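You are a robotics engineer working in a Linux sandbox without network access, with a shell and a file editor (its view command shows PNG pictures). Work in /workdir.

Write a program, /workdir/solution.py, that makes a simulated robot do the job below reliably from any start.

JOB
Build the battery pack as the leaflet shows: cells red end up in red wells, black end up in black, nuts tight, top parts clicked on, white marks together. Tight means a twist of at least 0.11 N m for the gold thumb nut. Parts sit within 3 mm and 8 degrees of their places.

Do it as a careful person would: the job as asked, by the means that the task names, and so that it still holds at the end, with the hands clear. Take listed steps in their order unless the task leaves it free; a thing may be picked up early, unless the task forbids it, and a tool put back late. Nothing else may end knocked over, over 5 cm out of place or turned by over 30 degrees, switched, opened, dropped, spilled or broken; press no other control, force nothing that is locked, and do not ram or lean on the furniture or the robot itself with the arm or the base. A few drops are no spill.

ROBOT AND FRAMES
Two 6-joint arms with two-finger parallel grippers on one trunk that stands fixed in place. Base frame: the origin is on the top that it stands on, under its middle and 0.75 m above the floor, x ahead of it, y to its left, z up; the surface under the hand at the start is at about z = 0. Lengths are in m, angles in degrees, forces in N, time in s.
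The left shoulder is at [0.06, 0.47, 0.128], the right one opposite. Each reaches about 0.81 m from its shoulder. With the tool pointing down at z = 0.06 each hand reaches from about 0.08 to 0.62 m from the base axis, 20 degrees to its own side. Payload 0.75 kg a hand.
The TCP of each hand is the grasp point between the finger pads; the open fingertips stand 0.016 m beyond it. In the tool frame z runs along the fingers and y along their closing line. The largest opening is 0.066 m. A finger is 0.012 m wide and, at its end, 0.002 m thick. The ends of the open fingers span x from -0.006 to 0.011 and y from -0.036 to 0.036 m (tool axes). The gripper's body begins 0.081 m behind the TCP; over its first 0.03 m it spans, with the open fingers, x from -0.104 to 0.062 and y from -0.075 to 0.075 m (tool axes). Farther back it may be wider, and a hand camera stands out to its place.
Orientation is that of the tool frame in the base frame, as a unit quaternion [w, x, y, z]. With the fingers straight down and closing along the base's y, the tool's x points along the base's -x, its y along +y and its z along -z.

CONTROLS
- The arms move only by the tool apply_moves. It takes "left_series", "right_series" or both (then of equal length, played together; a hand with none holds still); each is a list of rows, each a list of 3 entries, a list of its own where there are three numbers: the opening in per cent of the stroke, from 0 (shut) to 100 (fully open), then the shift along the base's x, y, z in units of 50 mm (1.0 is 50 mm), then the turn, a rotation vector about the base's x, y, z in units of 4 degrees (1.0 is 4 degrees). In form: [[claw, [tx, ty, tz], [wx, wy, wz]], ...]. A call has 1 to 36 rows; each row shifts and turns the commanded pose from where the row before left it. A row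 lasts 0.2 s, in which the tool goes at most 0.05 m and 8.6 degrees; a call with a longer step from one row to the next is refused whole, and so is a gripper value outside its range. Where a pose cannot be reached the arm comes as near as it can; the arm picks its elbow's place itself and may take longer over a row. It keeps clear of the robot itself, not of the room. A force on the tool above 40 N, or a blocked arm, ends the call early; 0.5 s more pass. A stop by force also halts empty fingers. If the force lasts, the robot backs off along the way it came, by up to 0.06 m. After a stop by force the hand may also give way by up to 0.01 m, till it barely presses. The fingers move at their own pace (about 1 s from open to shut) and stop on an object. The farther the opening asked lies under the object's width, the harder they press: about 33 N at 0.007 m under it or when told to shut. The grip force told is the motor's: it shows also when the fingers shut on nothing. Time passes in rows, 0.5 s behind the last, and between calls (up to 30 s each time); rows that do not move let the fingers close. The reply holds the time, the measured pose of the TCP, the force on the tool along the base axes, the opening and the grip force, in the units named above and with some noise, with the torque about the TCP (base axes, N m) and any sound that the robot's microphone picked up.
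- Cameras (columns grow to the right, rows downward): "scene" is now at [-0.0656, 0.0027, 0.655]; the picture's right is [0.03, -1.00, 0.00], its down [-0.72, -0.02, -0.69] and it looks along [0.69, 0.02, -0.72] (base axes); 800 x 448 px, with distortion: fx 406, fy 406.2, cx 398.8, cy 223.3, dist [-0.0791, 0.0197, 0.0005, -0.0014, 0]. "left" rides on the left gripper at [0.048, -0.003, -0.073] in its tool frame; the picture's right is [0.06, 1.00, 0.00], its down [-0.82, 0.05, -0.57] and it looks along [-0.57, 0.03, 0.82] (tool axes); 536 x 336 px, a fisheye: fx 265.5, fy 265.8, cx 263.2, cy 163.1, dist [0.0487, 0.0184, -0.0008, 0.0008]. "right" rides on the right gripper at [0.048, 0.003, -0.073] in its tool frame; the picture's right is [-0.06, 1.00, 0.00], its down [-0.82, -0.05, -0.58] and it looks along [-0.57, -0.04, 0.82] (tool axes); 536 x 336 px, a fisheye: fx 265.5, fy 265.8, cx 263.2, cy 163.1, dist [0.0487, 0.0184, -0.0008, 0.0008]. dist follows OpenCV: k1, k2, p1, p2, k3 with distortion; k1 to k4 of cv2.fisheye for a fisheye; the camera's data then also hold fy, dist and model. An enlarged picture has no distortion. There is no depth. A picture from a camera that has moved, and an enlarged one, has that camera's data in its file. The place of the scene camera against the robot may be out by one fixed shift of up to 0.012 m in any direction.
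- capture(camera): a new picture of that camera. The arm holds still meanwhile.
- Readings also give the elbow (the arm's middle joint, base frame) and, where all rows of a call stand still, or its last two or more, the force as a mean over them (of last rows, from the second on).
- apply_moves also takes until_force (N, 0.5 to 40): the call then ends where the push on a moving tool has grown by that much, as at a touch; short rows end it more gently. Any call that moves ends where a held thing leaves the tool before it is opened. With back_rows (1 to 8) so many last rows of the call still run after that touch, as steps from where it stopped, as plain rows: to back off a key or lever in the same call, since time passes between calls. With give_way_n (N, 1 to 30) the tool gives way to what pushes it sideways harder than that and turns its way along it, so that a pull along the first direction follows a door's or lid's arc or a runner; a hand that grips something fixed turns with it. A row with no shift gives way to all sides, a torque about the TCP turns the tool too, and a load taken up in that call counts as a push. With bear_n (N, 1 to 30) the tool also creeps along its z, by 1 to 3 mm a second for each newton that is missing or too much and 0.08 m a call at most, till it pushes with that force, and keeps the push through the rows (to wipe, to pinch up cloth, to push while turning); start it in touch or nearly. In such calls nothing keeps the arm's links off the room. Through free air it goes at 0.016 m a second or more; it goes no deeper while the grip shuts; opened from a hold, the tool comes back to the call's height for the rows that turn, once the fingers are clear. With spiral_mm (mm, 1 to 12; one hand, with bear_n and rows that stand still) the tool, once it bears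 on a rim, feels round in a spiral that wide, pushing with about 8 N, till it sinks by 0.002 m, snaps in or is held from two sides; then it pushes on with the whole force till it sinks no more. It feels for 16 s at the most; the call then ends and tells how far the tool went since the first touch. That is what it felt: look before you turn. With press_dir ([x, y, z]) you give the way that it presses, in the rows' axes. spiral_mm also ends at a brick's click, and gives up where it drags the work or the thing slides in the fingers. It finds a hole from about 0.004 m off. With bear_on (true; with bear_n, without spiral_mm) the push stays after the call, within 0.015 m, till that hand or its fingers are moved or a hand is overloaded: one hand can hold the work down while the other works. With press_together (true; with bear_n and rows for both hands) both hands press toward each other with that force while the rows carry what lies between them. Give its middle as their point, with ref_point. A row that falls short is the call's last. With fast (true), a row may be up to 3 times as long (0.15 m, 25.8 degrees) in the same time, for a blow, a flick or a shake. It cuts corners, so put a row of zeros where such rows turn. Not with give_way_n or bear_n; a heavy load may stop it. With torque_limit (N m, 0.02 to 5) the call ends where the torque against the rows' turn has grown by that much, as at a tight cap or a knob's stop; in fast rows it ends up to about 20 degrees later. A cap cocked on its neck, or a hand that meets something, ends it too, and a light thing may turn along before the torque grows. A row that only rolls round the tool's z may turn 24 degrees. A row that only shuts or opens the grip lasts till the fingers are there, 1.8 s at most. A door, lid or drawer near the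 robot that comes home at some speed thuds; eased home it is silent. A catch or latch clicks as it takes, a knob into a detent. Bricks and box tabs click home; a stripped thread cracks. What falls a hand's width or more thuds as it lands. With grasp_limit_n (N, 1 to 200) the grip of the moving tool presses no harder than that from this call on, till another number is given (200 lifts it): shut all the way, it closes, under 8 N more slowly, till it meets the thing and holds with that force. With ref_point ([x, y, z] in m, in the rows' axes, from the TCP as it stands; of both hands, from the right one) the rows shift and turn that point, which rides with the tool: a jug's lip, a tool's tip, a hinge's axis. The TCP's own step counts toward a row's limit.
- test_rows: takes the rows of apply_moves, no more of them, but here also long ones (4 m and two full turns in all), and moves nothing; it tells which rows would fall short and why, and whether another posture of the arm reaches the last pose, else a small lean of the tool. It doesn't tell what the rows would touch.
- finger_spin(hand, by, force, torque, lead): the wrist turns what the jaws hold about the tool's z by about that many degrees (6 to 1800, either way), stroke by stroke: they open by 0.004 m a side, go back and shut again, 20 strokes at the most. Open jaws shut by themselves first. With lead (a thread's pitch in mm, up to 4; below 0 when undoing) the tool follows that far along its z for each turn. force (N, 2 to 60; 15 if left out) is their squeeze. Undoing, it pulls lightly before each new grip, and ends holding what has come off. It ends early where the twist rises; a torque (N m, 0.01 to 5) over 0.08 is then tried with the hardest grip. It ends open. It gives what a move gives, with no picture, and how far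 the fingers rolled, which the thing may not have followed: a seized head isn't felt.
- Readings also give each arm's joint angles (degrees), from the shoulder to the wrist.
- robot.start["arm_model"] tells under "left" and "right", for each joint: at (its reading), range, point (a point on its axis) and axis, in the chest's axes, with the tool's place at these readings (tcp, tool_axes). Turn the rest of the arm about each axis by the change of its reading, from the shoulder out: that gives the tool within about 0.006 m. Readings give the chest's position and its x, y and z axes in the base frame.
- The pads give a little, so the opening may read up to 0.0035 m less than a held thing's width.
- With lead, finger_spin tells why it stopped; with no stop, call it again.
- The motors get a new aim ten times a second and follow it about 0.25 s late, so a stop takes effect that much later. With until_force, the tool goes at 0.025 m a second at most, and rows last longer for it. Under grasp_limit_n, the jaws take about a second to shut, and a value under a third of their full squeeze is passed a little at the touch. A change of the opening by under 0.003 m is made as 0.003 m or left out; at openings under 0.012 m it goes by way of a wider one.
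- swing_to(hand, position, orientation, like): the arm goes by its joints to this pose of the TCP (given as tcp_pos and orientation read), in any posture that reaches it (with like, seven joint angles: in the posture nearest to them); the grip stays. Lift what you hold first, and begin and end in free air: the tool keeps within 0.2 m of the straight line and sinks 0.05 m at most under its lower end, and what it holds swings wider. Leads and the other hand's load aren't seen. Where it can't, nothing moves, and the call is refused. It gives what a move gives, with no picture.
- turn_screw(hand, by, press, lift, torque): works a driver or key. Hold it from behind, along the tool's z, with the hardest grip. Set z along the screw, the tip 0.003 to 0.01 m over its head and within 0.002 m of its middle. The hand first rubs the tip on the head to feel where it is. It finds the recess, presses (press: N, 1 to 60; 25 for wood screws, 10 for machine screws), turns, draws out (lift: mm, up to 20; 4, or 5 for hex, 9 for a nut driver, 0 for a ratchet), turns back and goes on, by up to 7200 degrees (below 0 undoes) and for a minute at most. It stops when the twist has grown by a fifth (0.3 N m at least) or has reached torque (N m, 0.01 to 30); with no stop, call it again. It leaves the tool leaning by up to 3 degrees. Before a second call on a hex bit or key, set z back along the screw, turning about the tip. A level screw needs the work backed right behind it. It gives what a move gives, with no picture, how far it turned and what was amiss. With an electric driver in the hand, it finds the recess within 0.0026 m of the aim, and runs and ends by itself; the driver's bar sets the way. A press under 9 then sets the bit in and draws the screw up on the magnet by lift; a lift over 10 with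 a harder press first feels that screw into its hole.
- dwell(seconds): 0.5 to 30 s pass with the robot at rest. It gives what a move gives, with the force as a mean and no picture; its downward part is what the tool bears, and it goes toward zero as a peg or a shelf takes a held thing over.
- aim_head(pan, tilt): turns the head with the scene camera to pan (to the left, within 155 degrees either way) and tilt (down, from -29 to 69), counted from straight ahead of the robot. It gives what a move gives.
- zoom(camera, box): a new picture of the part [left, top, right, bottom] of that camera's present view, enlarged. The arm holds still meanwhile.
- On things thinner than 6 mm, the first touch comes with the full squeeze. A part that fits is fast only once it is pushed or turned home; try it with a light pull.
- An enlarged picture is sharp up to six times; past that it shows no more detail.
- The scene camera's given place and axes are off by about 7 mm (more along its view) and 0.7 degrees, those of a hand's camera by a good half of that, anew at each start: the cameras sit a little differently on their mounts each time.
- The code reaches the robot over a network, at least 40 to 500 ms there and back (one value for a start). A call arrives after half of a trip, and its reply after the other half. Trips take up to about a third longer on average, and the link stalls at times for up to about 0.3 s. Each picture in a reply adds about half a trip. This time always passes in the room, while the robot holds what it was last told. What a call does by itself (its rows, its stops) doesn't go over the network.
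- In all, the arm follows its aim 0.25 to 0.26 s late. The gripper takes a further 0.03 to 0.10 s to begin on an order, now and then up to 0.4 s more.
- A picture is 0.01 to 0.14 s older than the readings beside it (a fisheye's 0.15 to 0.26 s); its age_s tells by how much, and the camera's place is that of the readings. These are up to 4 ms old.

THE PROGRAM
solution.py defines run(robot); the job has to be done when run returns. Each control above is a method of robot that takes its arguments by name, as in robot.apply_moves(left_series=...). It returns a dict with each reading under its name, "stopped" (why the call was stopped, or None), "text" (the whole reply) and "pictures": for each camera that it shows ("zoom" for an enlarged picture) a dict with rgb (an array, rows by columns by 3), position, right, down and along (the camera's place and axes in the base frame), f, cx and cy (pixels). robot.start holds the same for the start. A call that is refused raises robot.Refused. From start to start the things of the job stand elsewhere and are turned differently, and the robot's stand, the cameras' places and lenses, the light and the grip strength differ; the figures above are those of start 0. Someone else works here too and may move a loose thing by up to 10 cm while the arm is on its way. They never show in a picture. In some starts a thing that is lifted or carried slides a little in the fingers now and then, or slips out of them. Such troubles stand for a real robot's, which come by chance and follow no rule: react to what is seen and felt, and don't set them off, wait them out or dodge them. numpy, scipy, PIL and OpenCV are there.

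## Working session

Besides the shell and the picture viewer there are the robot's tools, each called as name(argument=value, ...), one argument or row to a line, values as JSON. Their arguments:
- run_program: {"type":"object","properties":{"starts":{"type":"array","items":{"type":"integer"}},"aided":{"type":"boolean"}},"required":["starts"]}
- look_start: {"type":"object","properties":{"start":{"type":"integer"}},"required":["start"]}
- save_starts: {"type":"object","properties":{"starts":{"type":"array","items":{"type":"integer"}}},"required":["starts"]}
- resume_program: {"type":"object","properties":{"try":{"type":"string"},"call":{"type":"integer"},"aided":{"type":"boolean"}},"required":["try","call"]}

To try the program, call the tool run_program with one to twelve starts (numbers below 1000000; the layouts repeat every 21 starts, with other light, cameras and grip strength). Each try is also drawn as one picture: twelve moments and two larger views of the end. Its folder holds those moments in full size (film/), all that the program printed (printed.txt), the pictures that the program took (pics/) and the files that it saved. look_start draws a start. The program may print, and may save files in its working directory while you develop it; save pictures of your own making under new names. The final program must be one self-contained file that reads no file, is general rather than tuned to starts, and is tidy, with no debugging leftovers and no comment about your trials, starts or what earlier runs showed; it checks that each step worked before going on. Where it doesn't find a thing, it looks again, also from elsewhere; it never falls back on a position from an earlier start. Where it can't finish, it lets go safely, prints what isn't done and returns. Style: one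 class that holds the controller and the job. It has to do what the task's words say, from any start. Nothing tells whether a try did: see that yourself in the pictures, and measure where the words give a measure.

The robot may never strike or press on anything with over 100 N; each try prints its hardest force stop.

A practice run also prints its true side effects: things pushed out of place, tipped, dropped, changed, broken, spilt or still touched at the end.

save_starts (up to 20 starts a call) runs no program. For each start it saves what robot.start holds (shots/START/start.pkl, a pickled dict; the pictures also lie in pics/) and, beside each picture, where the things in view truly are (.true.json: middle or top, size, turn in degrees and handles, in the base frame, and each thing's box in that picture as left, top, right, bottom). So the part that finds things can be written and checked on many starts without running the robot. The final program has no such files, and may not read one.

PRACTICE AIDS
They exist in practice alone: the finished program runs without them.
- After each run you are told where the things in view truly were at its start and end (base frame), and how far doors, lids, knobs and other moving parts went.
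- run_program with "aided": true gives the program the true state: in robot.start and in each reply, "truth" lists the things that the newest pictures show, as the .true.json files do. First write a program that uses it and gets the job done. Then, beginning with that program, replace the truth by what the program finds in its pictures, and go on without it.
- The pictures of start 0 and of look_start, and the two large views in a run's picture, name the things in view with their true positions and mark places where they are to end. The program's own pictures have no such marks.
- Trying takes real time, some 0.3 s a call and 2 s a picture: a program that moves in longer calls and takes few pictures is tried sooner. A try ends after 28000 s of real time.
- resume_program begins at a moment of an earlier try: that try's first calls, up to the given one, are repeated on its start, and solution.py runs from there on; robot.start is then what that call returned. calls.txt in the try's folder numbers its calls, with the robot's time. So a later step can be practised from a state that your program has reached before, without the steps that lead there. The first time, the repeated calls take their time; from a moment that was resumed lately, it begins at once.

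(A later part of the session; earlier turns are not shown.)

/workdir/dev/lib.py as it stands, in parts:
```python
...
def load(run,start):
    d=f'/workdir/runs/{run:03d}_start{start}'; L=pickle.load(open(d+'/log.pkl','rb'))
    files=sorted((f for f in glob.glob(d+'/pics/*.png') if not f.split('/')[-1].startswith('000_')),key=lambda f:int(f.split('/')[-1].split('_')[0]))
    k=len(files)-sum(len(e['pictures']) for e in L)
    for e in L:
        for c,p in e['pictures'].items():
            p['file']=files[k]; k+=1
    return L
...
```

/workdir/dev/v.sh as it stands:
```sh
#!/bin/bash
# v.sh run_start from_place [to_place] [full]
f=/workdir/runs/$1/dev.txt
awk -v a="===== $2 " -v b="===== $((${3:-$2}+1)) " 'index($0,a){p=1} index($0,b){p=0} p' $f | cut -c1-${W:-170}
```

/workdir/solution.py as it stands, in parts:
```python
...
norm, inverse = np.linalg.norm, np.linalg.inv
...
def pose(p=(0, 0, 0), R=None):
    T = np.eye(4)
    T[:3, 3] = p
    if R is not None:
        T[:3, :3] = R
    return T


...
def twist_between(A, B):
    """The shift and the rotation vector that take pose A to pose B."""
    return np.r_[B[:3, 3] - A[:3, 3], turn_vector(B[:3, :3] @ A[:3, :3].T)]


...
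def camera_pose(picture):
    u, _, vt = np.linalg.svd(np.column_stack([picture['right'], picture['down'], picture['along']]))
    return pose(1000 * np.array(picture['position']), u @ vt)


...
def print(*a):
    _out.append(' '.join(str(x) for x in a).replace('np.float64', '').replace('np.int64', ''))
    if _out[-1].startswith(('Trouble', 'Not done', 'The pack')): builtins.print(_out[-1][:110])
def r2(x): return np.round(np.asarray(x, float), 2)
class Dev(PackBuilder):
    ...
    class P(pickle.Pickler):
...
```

```bash
cd /workdir; cat src/20_arm.py; W=150 dev/v.sh 029_start40 6 | grep -v "look r\|tiles" | awk 'NR<12 || /looked/ || NR>88' 
```

```text
# ---------------------------------------------------------------- the arms

UPPER_ARM, FOREARM, HAND = np.array([59.55, 0, 300]), 300, 200
JOINT_LOW = np.array([-170, -100, 17, -150, 8, -168])
JOINT_HIGH = np.array([170, 66, 165, 150, 120, 168])
JOINT_AXES = (2, 1, 1, 2, 1, 2)
FRICTION = np.array([0.12, 0.55, 0.25, 0.08, 0.1, 0.1])
STIFFNESS = np.radians([43, 265, 227, 78, 37, 10.4]) * 1000
LINK_WEIGHTS = np.array([[0, 0, 0], [1, 0.3, 0.4], [0, 0.7, 0], [0, 0, 0.4], [0, 0, 0.2], [0, 0, 0]])
PASSING_ERROR = np.repeat([0.8, 0.2], 3)
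ERROR_SPREAD = np.r_[0.8, 0.8, 0.8, 2.5, 2.5, 2.5,    # joint offsets
                     10, 10, 2,                       # place of the shoulder
                     [0.4] * 6,                       # sag that the motors do not sense
                     1, 1,                            # lengths of the upper arm and the forearm
                     [0.7] * 3, [0.4] * 3,            # place of the fingers on the wrist
                     PASSING_ERROR]                   # what holds only near the present pose
FULL_OPENING = 66
TIP = np.array([3.0, 0, 16])
BLOCKED = 1000.0


def joint_frames(shoulder, q):
    """The frames of the six joints and of the tool, for one or many sets of joint angles."""
    frames = [hinge(2, q[..., 0], shoulder)]
    for k, (axis, at) in enumerate([(1, 0 * Z), (1, UPPER_ARM), (2, FOREARM * Z), (1, 0 * Z), (2, 0 * Z)], 1):
        frames.append(frames[-1] @ hinge(axis, q[..., k], at))
    return frames + [frames[-1] @ pose(HAND * Z)]


def tool_pose(shoulder, q):
    return joint_frames(shoulder, q)[-1]


def joint_angles(shoulder, T):
    """The joint angles for one or many tool poses; a pose too far off gives an elbow angle out of range."""
    wrist = T[..., :3, 3] - HAND * T[..., :3, 2] - shoulder
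    upper, kink = norm(UPPER_ARM), np.arctan2(UPPER_ARM[0], UPPER_ARM[2])
    bend = np.arccos(np.clip(((wrist ** 2).sum(-1) - upper ** 2 - FOREARM ** 2) / (2 * upper * FOREARM), -1, 1))
    waist = np.arctan2(wrist[..., 1], wrist[..., 0])
    lift = (np.arctan2(norm(wrist[..., :2], axis=-1), wrist[..., 2]) - kink
            - np.arctan2(FOREARM * np.sin(bend), upper + FOREARM * np.cos(bend)))
    forearm = hinge(2, np.degrees(waist)) @ hinge(1, np.degrees(lift + bend + kink))
    M = np.swapaxes(forearm, -1, -2) @ T
    return np.degrees(np.stack([waist, lift, bend + kink, np.arctan2(M[..., 1, 2], M[..., 0, 2]),
                                np.arccos(np.clip(M[..., 2, 2], -1, 1)), np.arctan2(M[..., 2, 1], -M[..., 2, 0])], -1))


def joint_room(q):
    return np.minimum(q - JOINT_LOW, JOINT_HIGH - q).min(-1)


def jacobian(shoulder, q, point=None):
    """The shift of a point (the TCP if none is given) and the turn of the tool for one degree of each joint."""
    *frames, T = joint_frames(shoulder, q)
    axes = np.array([F[:3, axis] for F, axis in zip(frames, JOINT_AXES)])
    levers = (T[:3, 3] if point is None else point) - np.array([F[:3, 3] for F in frames])
    return np.vstack([np.radians(np.cross(axes, levers)).T, axes.T])


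def sag(q):
    """How far each joint hangs behind its command under the weight of the arm."""
    frames = joint_frames(0 * Z, q)
    axes = np.array([F[:3, axis] for F, axis in zip(frames, JOINT_AXES)])
    links = np.array([frames[1][:3, :3] @ unit(UPPER_ARM), frames[2][:3, 2], frames[6][:3, 2]])
    return (LINK_WEIGHTS * (axes @ np.cross(links, Z).T)).sum(1)


def error_map(arm, read):
    """How the true pose of a hand moves with each of the arm's unknown errors (see ERROR_SPREAD)."""
    q = read + arm.errors[:6]
    frames, J = joint_frames(arm.shoulder, q), jacobian(arm.shoulder, q)
    stretch = np.vstack([np.c_[frames[1][:3, 2], frames[2][:3, 2]], np.zeros((3, 2))])
    R = frames[-1][:3, :3]
    return np.hstack([J, np.eye(6)[:, :3], J * sag(q), stretch, block_diag(R, R), np.eye(6)])


def true_pose(arm, read):
    """Where a hand truly is at these joint readings, by what is known of the arm's errors."""
    return twisted(tool_pose(arm.shoulder, read + arm.errors[:6]), error_map(arm, read)[:, 6:] @ arm.errors[6:])


def reading_for(arm, T):
    """The joint readings at which a hand truly is at a pose."""
    wanted = joint_angles(arm.base, T)
    read = wanted - arm.errors[:6]
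    for _ in range(2):
        read = read + wrap(wanted - joint_angles(arm.base, true_pose(arm, read)))
    return read


def finger(side, sections):
    return hull(BLACK, [(x, side * y, z) for z, xs, ys in sections for x in xs for y in ys])


FINGER_SECTIONS = [(16, (-2, 8), (0, 1.6)), (-30, (-19.2, 16.9), (4.8, 22.3)), (-80, (-28, 28), (8, 32))]
FINGERTIPS = [solid(finger(side, FINGER_SECTIONS[:2])) for side in (1, -1)]
FINGER_ROOTS = [solid(finger(side, FINGER_SECTIONS[1:])) for side in (1, -1)]
PALM = solid(box(BLACK, 4, 0, (-110, -81), 30, 75), box(BLACK, 50, 0, (-95, -66), 14, 14),
             box(BLACK, -5, 0, (-150, -110), 32, 27), box(BLACK, -72, 0, (-156, -100), 34, 24))
PALM_CORNERS = PALM.points[ConvexHull(PALM.points).vertices]
LINKS = [(1, solid(box(BLACK, 0, 0, (60, 300), 20, 20), box(BLACK, 30, 0, (275, 325), 52, 46))),
         (2, solid(hull(BLACK, np.vstack([around([0, 0, 13], [13, 54, 26]), around([0, 0, 76], [13, 22, 1])])),
                   box(BLACK, 0, 0, (76, 200), 13, 22))),
         (3, solid(box(BLACK, 0, 0, (-100, 15), 24, 32), box(BLACK, 0, 0, (-100, -55), 24, 42))),
         (4, solid(box(BLACK, 0, 0, (-15, 60), 24, 38)))]

for piece, least, ample in ([(tip, 0.4, 3) for tip in FINGERTIPS] + [(root, 1.5, 10) for root in FINGER_ROOTS]
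                            + [(PALM, 4, 20)] + [(link, 6, 35) for _, link in LINKS]):
    piece.least, piece.ample, piece.probes = least, ample, thinned(piece.points, ample / 2 + 1)


def arm_bodies(base, T, opening):
    """The two fingertips, the roots of the fingers, the palm and the links of an arm whose hand is at T."""
    frames = joint_frames(base, joint_angles(base, T))
    jaws = [T @ pose(side * opening / 2 * Y) for side in (1, -1, 1, -1)]
    return ([body(shape, jaw) for shape, jaw in zip(FINGERTIPS + FINGER_ROOTS, jaws)] + [body(PALM, T)]
            + [body(shape, frames[k]) for k, shape in LINKS])


def crowding(movers, obstacles, berth=0):
    """A cost that grows as moving bodies come near the obstacles, and is BLOCKED where they come too near.

    Each body wants the room that is ample for it, or the berth if that is wider.
    """
    cost = 0
    for mover in movers:
        shape, room = mover.shape, max(mover.shape.ample, berth)
        distances = norm(obstacles.middles - middle(mover), axis=1) - obstacles.radii
        near = [thing for thing, distance in zip(obstacles.bodies, distances) if distance < shape.radius + room]
        gap = min(gaps(place(mover.T, shape.probes), near, room).min(), gaps(obstacles.points, [mover], room).min())
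        if gap < shape.least:
            return BLOCKED
        cost += 4 * ((room - gap) / (room - shape.least)) ** 2
    return cost


def obstacle_set(bodies):
    return Record(bodies=bodies, middles=np.array([middle(thing) for thing in bodies]),
                  radii=np.array([thing.shape.radius for thing in bodies]),
                  points=thinned(np.vstack([place(thing.T, thing.shape.points) for thing in bodies]), 4))


def posture_cost(arm, T, bend=34):
    """How ill each of many hand poses suits an arm; BLOCKED where it is below the bench or leaves no bend in the elbow."""
    q = joint_angles(arm.base, T) - arm.errors[:6]
    room = np.minimum(joint_room(q), 0.8 * (q[..., 2] - bend))
    lowest = place(T, PALM_CORNERS)[..., 2].min(-1)
    cost = (3 * ramp(room, 25, 3) ** 2 + 0.4 * (1 + T[..., 2, 2]) / 0.3 + 0.3 * (q[..., 5] / 150) ** 2
            + 0.3 * (q[..., 3] / 90) ** 2 + 4 * ramp(lowest, 30, 9) ** 2)
    return np.where((room > 3) & (lowest > 9) & (np.abs(q[..., 0]) < 100), cost, BLOCKED)


def cheapest_chain(steps):
    """The cost and the stops of the cheapest way to take one leg of each step.

    A leg is a pair of sites with the same grasps, and it starts at the pose at which the leg before it ended.
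    """
    value, trail, stops = np.zeros(1), [], []
    for legs in steps:
        taken = [value[:, None] + first.least for first, _ in legs]
        given = [before.min(0) + last.least + 6 for before, (_, last) in zip(taken, legs)]
        value = np.min([after.min(1) for after in given], axis=0)
        trail.append((legs, taken, given))
    spot = value.argmin()
    for legs, taken, given in reversed(trail):
        k = np.argmin([after[spot].min() for after in given])
        hold = given[k][spot].argmin()
        origin = taken[k][:, hold].argmin()
        stops[:0] = [(site, (at, site.cost[at, :, hold].argmin(), hold)) for site, at in zip(legs[k], (origin, spot))]
        spot = origin
    return value.min(), stops
387 ===== 6 the spacer frame cpu 120
390 plan 9.5 [('right', 40, 59, [12, 19, 115, 54, 51, 65]), ('right', 40, 59, [37, 45, 58, 38, 57, 111])]
411     looked [ 1.63  1.39 43.33] [ 0.08 -0.1   0.11] F [4.9, 4.3, 5.1] open 57.6
415     feel [-1.01  0.5  35.93] [0.17 0.49 0.13] F [-11.4, -10.1, 0.8] open 57.6
416     feel [-0.99  0.2  35.72] [0.17 0.48 0.12] F [5.2, 1.1, 7.0] open 57.6
417     feel [-0.74  0.27 35.65] [ 0.13  0.37 -0.03] F [-2.5, -3.9, 7.0] open 57.6
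418     feel [-0.64  0.27 35.65] [ 0.13  0.37 -0.03] F [-3.1, -3.6, 6.9] open 57.6
419     feel [-0.5   0.27 35.69] [0.16 0.33 0.05] F [5.9, 2.5, 10.3] open 57.6
420     feel [-0.37  0.24 35.63] [0.13 0.16 0.06] F [-10.2, -8.8, 4.5] open 57.6
421     feel [-0.03 -0.09 35.39] [ 0.04 -0.06 -0.04] F [8.9, 3.5, 11.3] open 57.6
422     feel [-0.16  0.02 35.24] [-0.03 -0.05  0.16] F [-3.3, -5.0, 7.8] open 57.6
425     looked [ 0.67  1.   35.84] [ 0.03 -0.13  0.17] F [-4.5, -5.6, 5.6] open 57.6
429     looked [ 0.63  1.   42.59] [-0.48  0.06  0.07] F [-5.0, -2.8, -5.6] open 57.6
443     looked [ 0.67  1.18 35.98] [-0.04 -1.11  0.24] F [17.5, 12.6, 4.1] open 57.6
449     looked [ 1.16  1.38 44.6 ] [0.1  0.13 0.28] F [-9.8, -7.3, 0.2] open 57.6
463     looked [ 0.86  1.1  35.65] [-0.04  1.35  0.23] F [-9.0, -8.6, 2.7] open 57.6
468     looked [ 0.33  1.85 44.78] [ 0.4  -0.28  0.22] F [13.1, 11.5, -2.4] open 57.6
482     looked [ 1.49  1.64 37.37] [ 0.52 -2.6  -0.07] F [18.5, 13.7, 0.8] open 57.6
488     looked [ 1.    0.87 44.04] [-0.08  0.08  0.62] F [-10.6, -8.7, -0.8] open 57.6
502     looked [ 1.42  1.29 36.12] [ 0.1   1.95 -0.07] F [-5.7, -5.6, 1.8] open 57.6
508     looked [ 2.15  2.16 45.96] [ 0.46 -0.8  -0.05] F [19.6, 16.4, 0.2] open 57.6
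522     looked [ 1.06  1.41 36.24] [ 0.06 -2.34  0.07] F [10.8, 8.2, 2.0] open 57.6
528     looked [ 1.1   0.76 43.46] [-0.45  0.24  0.22] F [-10.4, -8.6, -1.3] open 57.6
534     looked [ 0.22  0.52 33.86] [-0.8   1.33  0.15] F [-16.0, -14.1, -0.8] open 57.6
540     looked [-0.06  0.09 29.08] [-2.49 -0.67 -0.11] F [-3.4, -1.7, 1.1] open 57.6
549     looked [ 0.04  0.53 19.02] [ 1.52 -0.73 -0.14] F [4.3, 2.4, 3.5] open 57.6
555     looked [ 0.3   0.45 32.23] [-0.4  -0.5   0.15] F [13.7, 9.4, -4.0] open 57.6
568     looked [ 0.06  0.61 19.08] [ 1.51 -2.64  0.08] F [16.1, 11.7, -0.6] open 57.6
574     looked [ 0.24  0.44 28.6 ] [-0.21  0.36  0.12] F [-18.7, -14.5, -1.2] open 57.6
578     feel [ 0.19 -0.35 19.65] [-0.41  0.53  0.13] F [-12.9, -10.7, 2.3] open 57.6
579     feel [ 0.18 -0.04 17.18] [-0.3   0.78  0.12] F [-17.4, -14.6, 0.1] open 57.6
581     looked [ 0.15  0.45 17.9 ] [-0.19  0.73  0.1 ] F [-17.4, -14.6, 0.1] open 57.6
582     down [1.12 1.53 2.67] [ 0.17  0.07 -0.11] F [1.5, 0.0, 5.8] open 57.6
583     bear [ 0.89  1.24  0.2   0.32  0.27 -0.25] [0.88, -0.46, 10.26]
585     pushed [ 0.92  1.44 -0.57] [ 0.23  0.35 -0.21] F [-12.3, -10.2, 1.3] open 57.6
589   miss [ 0.19 -0.09  0.17] holder [9.8  9.79 0.93]
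```

```bash
cd /workdir; export OMP_NUM_THREADS=1; python3 - <<'P'
import pickle,numpy as np,sys,importlib.util
np.set_printoptions(precision=2,suppress=True,linewidth=200)
from scipy.spatial.transform import Rotation
spec=importlib.util.spec_from_file_location('s','runs/029_start36/solution.py'); S=importlib.util.module_from_spec(spec); spec.loader.exec_module(S)
L=pickle.load(open('runs/029_start36/log.pkl','rb')); st=pickle.load(open('runs/029_start36/start.pkl','rb'))
def rd(e,a='right'): return S.pose(1000*np.array(e[a+'_tcp_pos']),Rotation.from_quat(np.roll(e[a+'_orientation'],-1)).as_matrix())
mount=S.inverse(rd(st))@S.camera_pose(st['pictures']['right'])
last=None
for k in range(350,545):
    e=L[k-1]
    if 'right_tcp_pos' in e: last=rd(e); lk=k; rows=e['args'].get('right_series')
    elif e['args'].get('camera')=='right':
        T=S.camera_pose(e['pictures']['zoom'])@S.inverse(mount); print(k,lk,L[lk-1]['who'][-4:],S.twist_between(last,T), len(rows or []))
for k in range(376,386): print(k, np.array([r[1]+r[2] for r in L[k-1]['args']['right_series']])[0]*[50,50,50,4,4,4], len(L[k-1]['args']['right_series']), L[k-1]['t'])
P
```

```text
354 352 ['pick', 'travel', 'drive', 'play'] [ 0.94  0.94  0.66  0.04 -0.01  0.  ] 17
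359 357 ['settle', 'nudge', 'drive', 'play'] [ 1.16  1.19  0.43  0.17 -0.12 -0.04] 2
369 367 ['insert', 'travel', 'drive', 'play'] [ 1.37  1.07  0.36  0.08 -0.07  0.01] 19
373 371 ['settle', 'nudge', 'drive', 'play'] [ 0.99  0.98  0.16  0.1  -0.04 -0.08] 2
387 385 ['feel', 'nudge', 'drive', 'play'] [ 1.05  1.13  0.25  0.04 -0.06 -0.02] 2
393 391 ['settle', 'nudge', 'drive', 'play'] [ 1.04  1.15  0.52  0.14 -0.16  0.01] 2
407 405 ['feel', 'nudge', 'drive', 'play'] [ 0.91  0.91  0.52  0.14 -0.04  0.02] 2
413 411 ['settle', 'nudge', 'drive', 'play'] [ 0.84  1.06  0.38  0.12 -0.02 -0.02] 2
427 425 ['feel', 'nudge', 'drive', 'play'] [ 0.83  1.09  0.25  0.14 -0.05 -0.1 ] 2
433 431 ['settle', 'nudge', 'drive', 'play'] [ 1.15  1.22  0.46  0.15 -0.07  0.03] 2
447 445 ['feel', 'nudge', 'drive', 'play'] [ 0.86  0.99  0.48  0.11 -0.13 -0.07] 2
453 451 ['settle', 'nudge', 'drive', 'play'] [ 1.17  1.43  0.48  0.11 -0.12  0.03] 2
467 465 ['feel', 'nudge', 'drive', 'play'] [ 0.98  1.01  0.6   0.1  -0.06 -0.01] 2
473 471 ['settle', 'nudge', 'drive', 'play'] [ 1.1   1.05  0.61  0.08 -0.04 -0.01] 2
487 485 ['feel', 'nudge', 'drive', 'play'] [ 1.21  1.02  0.29  0.07 -0.01  0.09] 2
493 491 ['settle', 'nudge', 'drive', 'play'] [ 1.13  1.27  0.49  0.11 -0.07  0.01] 2
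507 505 ['feel', 'nudge', 'drive', 'play'] [ 0.54  1.22  0.46  0.09 -0.1   0.05] 2
512 510 ['settle', 'nudge', 'drive', 'play'] [ 0.76  1.29  0.69  0.16 -0.02  0.02] 2
526 524 ['feel', 'nudge', 'drive', 'play'] [ 0.78  1.24  0.56  0.11 -0.12 -0.09] 2
531 529 ['settle', 'nudge', 'drive', 'play'] [ 1.05  0.85  0.41  0.1  -0.1  -0.02] 2
541 539 ['feel', 'nudge', 'drive', 'play'] [ 1.06  1.22  0.54  0.09 -0.08 -0.06] 2
376 [-0.04  0.36  0.28  0.13 -0.01  0.03] 2 507.4
377 [ 0.06  0.39 -2.17 -0.01  0.1   0.05] 3 508.6
378 [-0.14  0.38 -1.36  0.2  -0.01 -0.  ] 2 509.5
379 [ 0.09  0.23 -0.98  0.12 -0.07 -0.  ] 2 510.5
380 [-0.44  0.33  0.07  0.13  0.12  0.04] 2 511.5
381 [-0.66 -0.17 -0.99 -0.04  0.4  -0.26] 2 512.4
382 [-0.09 -0.54 -0.91 -0.09 -0.08  0.2 ] 2 513.4
383 [ 0.6  -0.47  0.    0.   -0.08  0.03] 2 514.4
384 [ 0.82  0.42  0.32  0.15 -0.29 -0.01] 2 515.4
385 [ 0.29  0.85  0.67  0.31 -0.12  0.02] 2 516.3
```

```bash
cd /workdir; export OMP_NUM_THREADS=1; cat > dev/bias.py <<'P'
import pickle,numpy as np,sys,importlib.util,glob
np.set_printoptions(precision=2,suppress=True,linewidth=200)
from scipy.spatial.transform import Rotation
spec=importlib.util.spec_from_file_location('s','runs/029_start36/solution.py'); S=importlib.util.module_from_spec(spec); spec.loader.exec_module(S)
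def rd(e,a): return S.pose(1000*np.array(e[a+'_tcp_pos']),Rotation.from_quat(np.roll(e[a+'_orientation'],-1)).as_matrix())
for d in sorted(glob.glob('runs/029_start*')):
  L=pickle.load(open(d+'/log.pkl','rb')); st=pickle.load(open(d+'/start.pkl','rb'))
  for a in ('left','right'):
    mount=S.inverse(rd(st,a))@S.camera_pose(st['pictures'][a]); B=[];T_=[]
    for e in L:
        if a+'_tcp_pos' in e: last=rd(e,a)
        elif e['args'].get('camera')==a:
            T=S.camera_pose(e['pictures']['zoom'])@S.inverse(mount); w=S.twist_between(last,T); B.append(w); T_.append(np.r_[last[:3,:3].T@w[:3],last[:3,:3].T@w[3:]])
    B=np.array(B);T_=np.array(T_)
    print(d[-2:],a[0],'base',np.median(B,0)[:3],B.std(0)[:3],'tool',np.median(T_,0),T_.std(0)[:3],'mount',mount[:3,3])
P
python3 dev/bias.py
```

```text
30 l base [-0.26 -0.11  0.01] [0.38 0.27 0.27] tool [-0.1   0.16 -0.03 -0.13  0.06  0.03] [0.35 0.35 0.23] mount [ 48.02  -3.06 -72.75]
30 r base [ 0.72  0.09 -0.16] [0.25 0.42 0.33] tool [ 0.03 -0.66  0.25 -0.02  0.12 -0.02] [0.51 0.55 0.23] mount [ 47.26   3.01 -74.26]
36 l base [-0.1   0.18  0.03] [0.26 0.33 0.23] tool [-0.07  0.24 -0.09 -0.04  0.04  0.02] [0.27 0.22 0.21] mount [ 48.02  -3.21 -72.76]
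36 r base [ 0.22  0.12 -0.23] [0.49 0.57 0.38] tool [ 0.32  0.17  0.3   0.    0.04 -0.03] [0.55 0.46 0.18] mount [ 46.01   2.35 -72.78]
37 l base [-0.15  0.2   0.02] [0.23 0.3  0.2 ] tool [ 0.23 -0.13 -0.09 -0.02  0.    0.08] [0.27 0.22 0.25] mount [ 47.61  -2.55 -72.86]
37 r base [-0.38  0.31  0.59] [0.56 0.31 0.33] tool [-0.51  0.69 -0.28 -0.05 -0.07  0.  ] [0.53 0.47 0.22] mount [ 48.13   2.45 -73.86]
38 l base [0.07 0.19 0.28] [0.31 0.27 0.3 ] tool [ 0.19  0.09 -0.34  0.05  0.02  0.05] [0.23 0.25 0.25] mount [ 47.41  -3.06 -72.46]
38 r base [0.19 0.86 0.18] [0.58 0.52 0.31] tool [-0.99 -0.44  0.35  0.06 -0.01 -0.02] [0.76 0.34 0.26] mount [ 48.05   3.36 -74.05]
39 l base [ 0.33  0.17 -0.06] [0.2  0.21 0.2 ] tool [ 0.05  0.11  0.01 -0.04  0.05  0.07] [0.3  0.34 0.23] mount [ 47.62  -2.86 -72.86]
39 r base [-0.35  1.03  0.11] [0.53 0.4  0.35] tool [-0.97  0.33  0.5  -0.02  0.11 -0.03] [0.68 0.43 0.31] mount [ 48.33   3.   -74.36]
40 l base [-0.41  0.09 -0.24] [0.31 0.31 0.34] tool [-0.29  0.31  0.15  0.04 -0.05  0.06] [0.35 0.42 0.27] mount [ 48.07  -3.16 -73.05]
40 r base [ 0.41  0.03 -0.14] [0.42 0.6  0.49] tool [ 0.36 -0.05  0.11  0.   -0.14 -0.05] [0.55 0.64 0.27] mount [ 46.79   2.39 -74.55]
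42 l base [-0.26 -0.07 -0.06] [0.36 0.44 0.39] tool [ 0.28 -0.37 -0.04  0.01 -0.08 -0.03] [0.33 0.21 0.32] mount [ 47.38  -2.32 -72.94]
42 r base [-0.27  0.68  0.21] [0.52 0.47 0.53] tool [-0.76  0.32  0.33 -0.07 -0.02 -0.02] [0.55 0.43 0.36] mount [ 46.56   2.82 -71.77]
43 l base [ 0.03 -0.01 -0.13] [0.46 0.38 0.46] tool [-0.4   0.37  0.2   0.01  0.02 -0.  ] [0.35 0.27 0.29] mount [ 48.17  -3.36 -72.96]
43 r base [ 0.64  0.42 -0.05] [0.28 0.36 0.3 ] tool [-0.42 -0.42  0.47  0.02 -0.07 -0.01] [0.59 0.35 0.25] mount [ 46.96   2.96 -74.25]
47 l base [ 0.3   0.03 -0.28] [0.35 0.24 0.21] tool [-0.01  0.31  0.28 -0.07 -0.01  0.  ] [0.28 0.29 0.2 ] mount [ 47.57  -3.11 -73.06]
47 r base [ 0.08  1.34 -0.19] [0.59 0.53 0.32] tool [-0.73 -0.32  0.86 -0.   -0.06 -0.11] [0.94 0.33 0.3 ] mount [ 47.58   3.44 -74.68]
49 l base [-0.02  0.12  0.12] [0.37 0.47 0.37] tool [-0.3  -0.21 -0.36  0.07 -0.08  0.02] [0.37 0.25 0.27] mount [ 48.02  -2.61 -72.75]
49 r base [-0.35  0.06  0.56] [0.24 0.18 0.28] tool [-0.34  0.4  -0.38 -0.08 -0.14  0.07] [0.32 0.22 0.2 ] mount [ 47.63   2.4  -73.66]
53 l base [ 0.34 -0.01 -0.26] [0.43 0.39 0.4 ] tool [ 0.02 -0.48  0.21  0.14 -0.01  0.04] [0.39 0.34 0.36] mount [ 47.57  -2.6  -72.94]
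53 r base [0.13 1.36 0.87] [0.53 0.56 0.5 ] tool [-1.64  0.06  0.32  0.11 -0.01 -0.03] [0.84 0.44 0.35] mount [ 48.46   3.11 -74.23]
56 l base [ 0.27  0.14 -0.22] [0.29 0.21 0.25] tool [ 0.13  0.27  0.18  0.09  0.05 -0.02] [0.27 0.32 0.22] mount [ 47.52  -3.21 -72.96]
56 r base [0.26 1.12 0.14] [0.54 0.49 0.28] tool [-0.81 -0.6   0.38  0.08  0.06  0.02] [0.84 0.39 0.3 ] mount [ 47.91   3.42 -74.05]
```

```bash
cd /workdir; export OMP_NUM_THREADS=1; cat > dev/bias2.py <<'P'
import pickle,numpy as np,sys,importlib.util,glob
np.set_printoptions(precision=2,suppress=True,linewidth=200)
from scipy.spatial.transform import Rotation
spec=importlib.util.spec_from_file_location('s','runs/029_start36/solution.py'); S=importlib.util.module_from_spec(spec); spec.loader.exec_module(S)
def rd(e,a): return S.pose(1000*np.array(e[a+'_tcp_pos']),Rotation.from_quat(np.roll(e[a+'_orientation'],-1)).as_matrix())
for d in sorted(glob.glob('runs/029_start*'))[:8]:
  L=pickle.load(open(d+'/log.pkl','rb')); st=pickle.load(open(d+'/start.pkl','rb'))
  for a in ('left','right'):
    A=[];y=[];P=[]
    for e in L:
        if a+'_tcp_pos' in e: last=rd(e,a)
        elif e['args'].get('camera')==a:
            C=S.camera_pose(e['pictures']['zoom']); A.append(np.c_[np.eye(3),last[:3,:3]]); y.append(C[:3,3]-last[:3,3]); P.append(last[:3,3])
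    A=np.array(A);y=np.array(y);P=np.array(P)
    x=np.linalg.lstsq(A.reshape(-1,6),y.ravel(),rcond=None)[0]; r=y-A@x
    A2=np.array([np.c_[a_,np.kron(np.eye(3),(p-P.mean(0))/100)] for a_,p in zip(A,P)])
    x2=np.linalg.lstsq(A2.reshape(-1,15),y.ravel(),rcond=None)[0]; r2=y-A2@x2
    print(d[-2:],a[0],x,r.std(0),'| lin',x2[:6],r2.std(0),x2[6:])
P
python3 dev/bias2.py
```

```text
30 l [ -0.24  -0.3   -0.26  47.74  -2.83 -73.08] [0.17 0.15 0.24] | lin [ -0.24  -0.31  -0.28  47.75  -2.83 -73.1 ] [0.16 0.15 0.24] [-0.02 -0.02  0.01  0.02 -0.    0.01 -0.03  0.01  0.07]
30 r [  0.62  -0.2    1.45  47.75   2.86 -72.85] [0.16 0.17 0.18] | lin [  0.62  -0.19   1.45  47.77   2.84 -72.86] [0.15 0.17 0.18] [-0.04 -0.05  0.04  0.06  0.04 -0.06  0.01  0.01 -0.1 ]
36 l [ -0.32  -0.14  -0.27  47.71  -2.84 -73.09] [0.18 0.18 0.2 ] | lin [ -0.33  -0.15  -0.27  47.72  -2.81 -73.09] [0.17 0.18 0.19] [ 0.06  0.04  0.12 -0.   -0.   -0.05  0.05 -0.02  0.07]
36 r [  0.46  -0.39   1.16  46.62   2.8  -71.4 ] [0.18 0.14 0.15] | lin [  0.46  -0.39   1.17  46.63   2.8  -71.38] [0.17 0.13 0.15] [ 0.05 -0.03  0.03 -0.03  0.    0.01 -0.06 -0.    0.01]
37 l [  0.05   0.32  -0.18  47.74  -2.83 -73.06] [0.16 0.18 0.19] | lin [  0.06   0.32  -0.19  47.74  -2.84 -73.07] [0.16 0.17 0.18] [ 0.05 -0.01 -0.02  0.03  0.02  0.06  0.03 -0.02  0.1 ]
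37 r [ -0.48  -0.26   0.99  47.73   2.85 -73.11] [0.16 0.15 0.19] | lin [ -0.47  -0.28   1.02  47.73   2.88 -73.08] [0.15 0.15 0.19] [ 0.03  0.    0.16 -0.    0.    0.13  0.01 -0.02  0.02]
38 l [  0.28  -0.12  -0.2   47.71  -2.86 -73.08] [0.17 0.16 0.24] | lin [  0.29  -0.13  -0.2   47.73  -2.86 -73.08] [0.17 0.15 0.24] [ 0.05  0.01  0.05 -0.02  0.04  0.06 -0.02 -0.02  0.05]
38 r [ -0.06   0.48   0.98  47.71   2.87 -73.04] [0.17 0.18 0.22] | lin [ -0.06   0.49   0.95  47.7    2.87 -73.07] [0.17 0.17 0.22] [-0.06  0.04 -0.07  0.1  -0.   -0.06 -0.06  0.01  0.05]
39 l [  0.3    0.22  -0.16  47.72  -2.87 -72.98] [0.17 0.16 0.2 ] | lin [  0.3    0.22  -0.15  47.73  -2.87 -72.97] [0.17 0.16 0.19] [ 0.    0.01  0.01 -0.01 -0.    0.04  0.06 -0.    0.02]
39 r [ -0.57   0.3    1.13  47.75   2.84 -73.14] [0.18 0.16 0.22] | lin [ -0.57   0.29   1.12  47.74   2.85 -73.14] [0.18 0.16 0.21] [ 0.04  0.03 -0.04 -0.03 -0.01  0.02 -0.08  0.02 -0.04]
40 l [ -0.36  -0.22  -0.28  47.77  -2.87 -73.12] [0.16 0.2  0.31] | lin [ -0.36  -0.21  -0.27  47.78  -2.88 -73.11] [0.16 0.2  0.31] [-0.01  0.02  0.02  0.01 -0.01 -0.06 -0.07 -0.03  0.01]
40 r [  0.65  -0.26   1.25  47.73   2.85 -73.19] [0.18 0.17 0.22] | lin [  0.65  -0.23   1.21  47.74   2.83 -73.24] [0.17 0.17 0.21] [-0.02 -0.01 -0.11  0.02  0.03  0.02  0.02  0.01  0.06]
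42 l [  0.13   0.25  -0.17  47.77  -2.86 -73.06] [0.18 0.2  0.36] | lin [  0.15   0.25  -0.17  47.8   -2.88 -73.07] [0.18 0.2  0.35] [-0.01 -0.03 -0.07  0.02  0.04  0.04 -0.09 -0.07 -0.  ]
42 r [ -0.5   -0.05   0.84  46.02   2.73 -70.74] [0.17 0.19 0.38] | lin [ -0.48  -0.     0.78  46.07   2.75 -70.83] [0.16 0.17 0.36] [-0.    0.06 -0.08  0.05  0.05  0.14  0.11  0.08  0.15]
43 l [ -0.1   -0.37  -0.3   47.69  -2.87 -73.12] [0.17 0.17 0.34] | lin [ -0.09  -0.37  -0.29  47.69  -2.87 -73.12] [0.16 0.17 0.34] [-0.08 -0.01  0.04  0.05 -0.    0.   -0.02  0.01  0.1 ]
43 r [  0.58   0.23   1.23  47.75   2.85 -73.06] [0.17 0.16 0.18] | lin [  0.61   0.22   1.26  47.78   2.89 -73.04] [0.16 0.16 0.18] [ 0.03  0.04 -0.05  0.01  0.03 -0.09  0.07  0.03 -0.11]
```

```bash
cd /workdir; export OMP_NUM_THREADS=1; cat > dev/bias3.py <<'P'
import pickle,numpy as np,sys,importlib.util,glob,collections
np.set_printoptions(precision=2,suppress=True,linewidth=200)
from scipy.spatial.transform import Rotation
spec=importlib.util.spec_from_file_location('s','runs/029_start36/solution.py'); S=importlib.util.module_from_spec(spec); spec.loader.exec_module(S)
def rd(e,a): return S.pose(1000*np.array(e[a+'_tcp_pos']),Rotation.from_quat(np.roll(e[a+'_orientation'],-1)).as_matrix())
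G=collections.defaultdict(list)
for d in sorted(glob.glob('runs/029_start*')):
  L=pickle.load(open(d+'/log.pkl','rb'))
  for a in ('left','right'):
    A=[];y=[];W=[];RR=[]
    for n,e in enumerate(L,1):
        if a+'_tcp_pos' in e: last=rd(e,a); le=e
        elif e['args'].get('camera')==a:
            C=S.camera_pose(e['pictures']['zoom']); A.append(np.c_[np.eye(3),last[:3,:3]]); y.append(C[:3,3]-last[:3,3]); W.append((n,le['who'][-5:-2],a+'_series' in le['args'])); RR.append(last[:3,:3].T@C[:3,:3])
    A=np.array(A);y=np.array(y)
    x=np.linalg.lstsq(A.reshape(-1,6),y.ravel(),rcond=None)[0]; r=y-A@x
    Rs=Rotation.from_matrix(np.array(RR)); rr=np.degrees((Rs*Rs.mean().inv()).as_rotvec())
    for w,ri,q in zip(W,r,rr):
        G[(tuple(w[1][-2:]),w[2])].append(np.r_[ri,q])
        if np.linalg.norm(ri)>0.8: print(d[-2:],a,w,ri)
for k,v in G.items(): v=np.array(v); print(k,len(v),v.mean(0),v.std(0))
P
python3 dev/bias3.py
```

```text
30 left (407, ['hand_over', 'settle', 'nudge'], True) [-0.3  -0.39  0.94]
30 left (433, ['insert', 'rise', 'glide'], True) [0.43 0.21 1.02]
37 right (396, ['insert', 'feel', 'nudge'], True) [-0.4  -0.27 -0.79]
38 left (106, ['insert', 'rise', 'glide'], True) [ 0.2  -0.07  1.38]
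38 left (498, ['bring', 'insert', 'travel'], True) [-0.51  0.14 -0.96]
38 right (386, ['bring', 'insert', 'glide'], True) [ 0.01  0.31 -0.92]
39 left (1162, ['bring', 'pick', 'travel'], True) [0.43 0.7  0.45]
39 right (338, ['pick', 'settle', 'nudge'], True) [-0.01 -0.04 -1.21]
40 left (607, ['bring', 'insert', 'travel'], True) [-0.03  0.11  0.88]
40 left (666, ['insert', 'rise', 'glide'], True) [ 0.32 -0.1   2.04]
40 left (1986, ['insert', 'click_home', 'bear'], True) [ 0.18 -1.2   1.26]
40 left (2175, ['insert', 'rise', 'glide'], True) [ 0.16 -0.3   0.87]
40 right (184, ['bring', 'insert', 'travel'], True) [-0.36  0.35 -0.81]
42 left (231, ['insert', 'rise', 'glide'], True) [ 0.29 -0.37  0.82]
42 left (285, ['insert', 'rise', 'glide'], True) [0.42 0.07 1.01]
42 left (350, ['insert', 'rise', 'glide'], True) [ 0.1  -0.29  0.76]
42 left (440, ['insert', 'rise', 'glide'], True) [0.16 0.08 0.83]
42 left (475, ['insert', 'rise', 'glide'], True) [ 0.07 -0.03  0.85]
42 left (521, ['insert', 'settle', 'nudge'], True) [-0.12  0.45 -0.7 ]
42 left (536, ['insert', 'rise', 'glide'], True) [-0.03 -0.39  0.74]
42 left (1106, ['bring', 'insert', 'travel'], True) [-0.03  0.15 -0.9 ]
42 left (1132, ['insert', 'rise', 'glide'], True) [-0.17  0.04  0.91]
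42 right (144, ['insert', 'rise', 'glide'], True) [ 0.11 -0.05  1.1 ]
42 right (181, ['insert', 'rise', 'glide'], True) [0.05 0.24 0.94]
42 right (399, ['insert', 'rise', 'glide'], True) [0.09 0.07 1.11]
42 right (631, ['pin_down', 'touch', 'travel'], True) [ 0.13 -0.18 -0.84]
42 right (828, ['insert', 'settle', 'nudge'], True) [ 0.21  0.2  -0.77]
43 left (78, ['bring', 'insert', 'travel'], True) [ 0.42  0.63 -1.09]
43 left (254, ['bring', 'insert', 'glide'], True) [ 0.23  0.03 -1.09]
43 left (326, ['insert', 'rise', 'glide'], True) [-0.01  0.07  1.29]
43 left (661, ['insert', 'rise', 'glide'], True) [ 0.03 -0.23  1.93]
43 left (925, ['tighten', 'lift_off', 'glide'], False) [ 0.16 -0.23  0.76]
47 left (216, ['insert', 'settle', 'nudge'], True) [-1.43 -0.95 -0.91]
47 right (159, ['bring', 'insert', 'travel'], True) [ 0.19  0.08 -1.04]
47 right (383, ['insert', 'feel', 'nudge'], True) [-0.07  0.26 -1.4 ]
49 left (338, ['insert', 'feel', 'nudge'], True) [-0.43  0.19  2.42]
49 left (1286, ['bring', 'lay_down', 'travel'], True) [ 0.04  0.2  -0.79]
49 left (1292, ['lay_down', 'rise', 'glide'], True) [ 0.24 -0.28  0.74]
53 left (98, ['insert', 'rise', 'glide'], True) [-0.06 -0.11  1.  ]
53 left (317, ['insert', 'rise', 'glide'], True) [-0.36 -0.06  0.78]
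53 left (375, ['insert', 'feel', 'nudge'], True) [-0.09 -0.3  -1.04]
53 left (723, ['insert', 'settle', 'nudge'], True) [-0.25  0.26 -0.78]
53 left (737, ['insert', 'rise', 'glide'], True) [ 0.06 -0.07  0.91]
53 left (1572, ['insert', 'rise', 'glide'], True) [0.   0.22 0.81]
53 left (1601, ['bring', 'insert', 'travel'], True) [ 0.09 -0.11 -1.88]
53 right (141, ['insert', 'rise', 'glide'], True) [ 0.05 -0.09  0.92]
53 right (466, ['recover', 'lay_down', 'travel'], True) [-0.58  0.34 -0.79]
53 right (517, ['insert', 'settle', 'nudge'], True) [-0.24 -0.22  0.81]
53 right (545, ['insert', 'rise', 'glide'], True) [0.53 0.04 0.65]
56 left (1222, ['bring', 'insert', 'glide'], True) [-0.   -0.05 -0.96]
56 right (200, ['pick', 'settle', 'nudge'], True) [-0.12  0.09 -0.84]
56 right (416, ['insert', 'settle', 'nudge'], True) [ 0.32  0.32 -1.  ]
(('find_mount', 'set_jaws'), True) 52 [-0.   -0.04 -0.02 -0.01 -0.01  0.01] [0.14 0.16 0.17 0.06 0.06 0.04]
(('go_to_best', 'travel'), True) 86 [-0.    0.01  0.06  0.01 -0.01 -0.  ] [0.18 0.17 0.21 0.06 0.06 0.05]
(('pick', 'travel'), True) 224 [ 0.    0.02 -0.04 -0.    0.01  0.  ] [0.19 0.16 0.2  0.07 0.07 0.05]
(('settle', 'nudge'), True) 511 [-0.02  0.   -0.04 -0.    0.   -0.  ] [0.19 0.17 0.23 0.07 0.07 0.05]
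(('insert', 'travel'), True) 196 [ 0.   -0.   -0.09  0.    0.01  0.  ] [0.18 0.18 0.3  0.07 0.07 0.06]
(('feel', 'nudge'), True) 255 [-0.03 -0.01 -0.05 -0.01  0.   -0.  ] [0.17 0.17 0.27 0.07 0.07 0.06]
(('rise', 'glide'), True) 212 [ 0.04 -0.    0.27 -0.    0.   -0.  ] [0.17 0.18 0.35 0.08 0.07 0.05]
(('hand_over', 'travel'), True) 72 [ 0.04  0.05  0.01  0.01 -0.01  0.  ] [0.19 0.18 0.18 0.07 0.07 0.05]
(('touch', 'travel'), True) 35 [-0.    0.   -0.11  0.01 -0.   -0.  ] [0.16 0.13 0.24 0.06 0.06 0.04]
(('touch', 'glide'), True) 10 [-0.01  0.    0.08  0.03  0.02  0.02] [0.18 0.16 0.1  0.07 0.06 0.03]
(('press', 'set_jaws'), True) 2 [-0.03 -0.05 -0.1   0.01 -0.03  0.01] [0.04 0.1  0.04 0.05 0.01 0.05]
(('lay_down', 'travel'), True) 20 [-0.03  0.03 -0.21  0.01  0.02  0.02] [0.22 0.16 0.28 0.09 0.06 0.06]
(('tighten', 'travel'), True) 24 [ 0.03 -0.02  0.04  0.03 -0.02 -0.01] [0.18 0.15 0.2  0.05 0.05 0.05]
(('advance', 'tighten'), False) 430 [ 0.01 -0.    0.01  0.   -0.    0.  ] [0.17 0.17 0.17 0.06 0.06 0.05]
(('lift_off', 'glide'), False) 24 [ 0.06 -0.04  0.14 -0.01 -0.01 -0.  ] [0.14 0.16 0.26 0.05 0.05 0.05]
(('insert', 'glide'), True) 25 [-0.01  0.   -0.21 -0.03  0.    0.  ] [0.16 0.2  0.34 0.06 0.05 0.05]
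(('click_home', 'bear'), True) 24 [ 0.   -0.03  0.2   0.02 -0.01 -0.02] [0.2  0.29 0.3  0.08 0.07 0.04]
(('hand_over', 'glide'), True) 1 [-0.05 -0.24 -0.2  -0.13 -0.    0.  ] [0. 0. 0. 0. 0. 0.]
```

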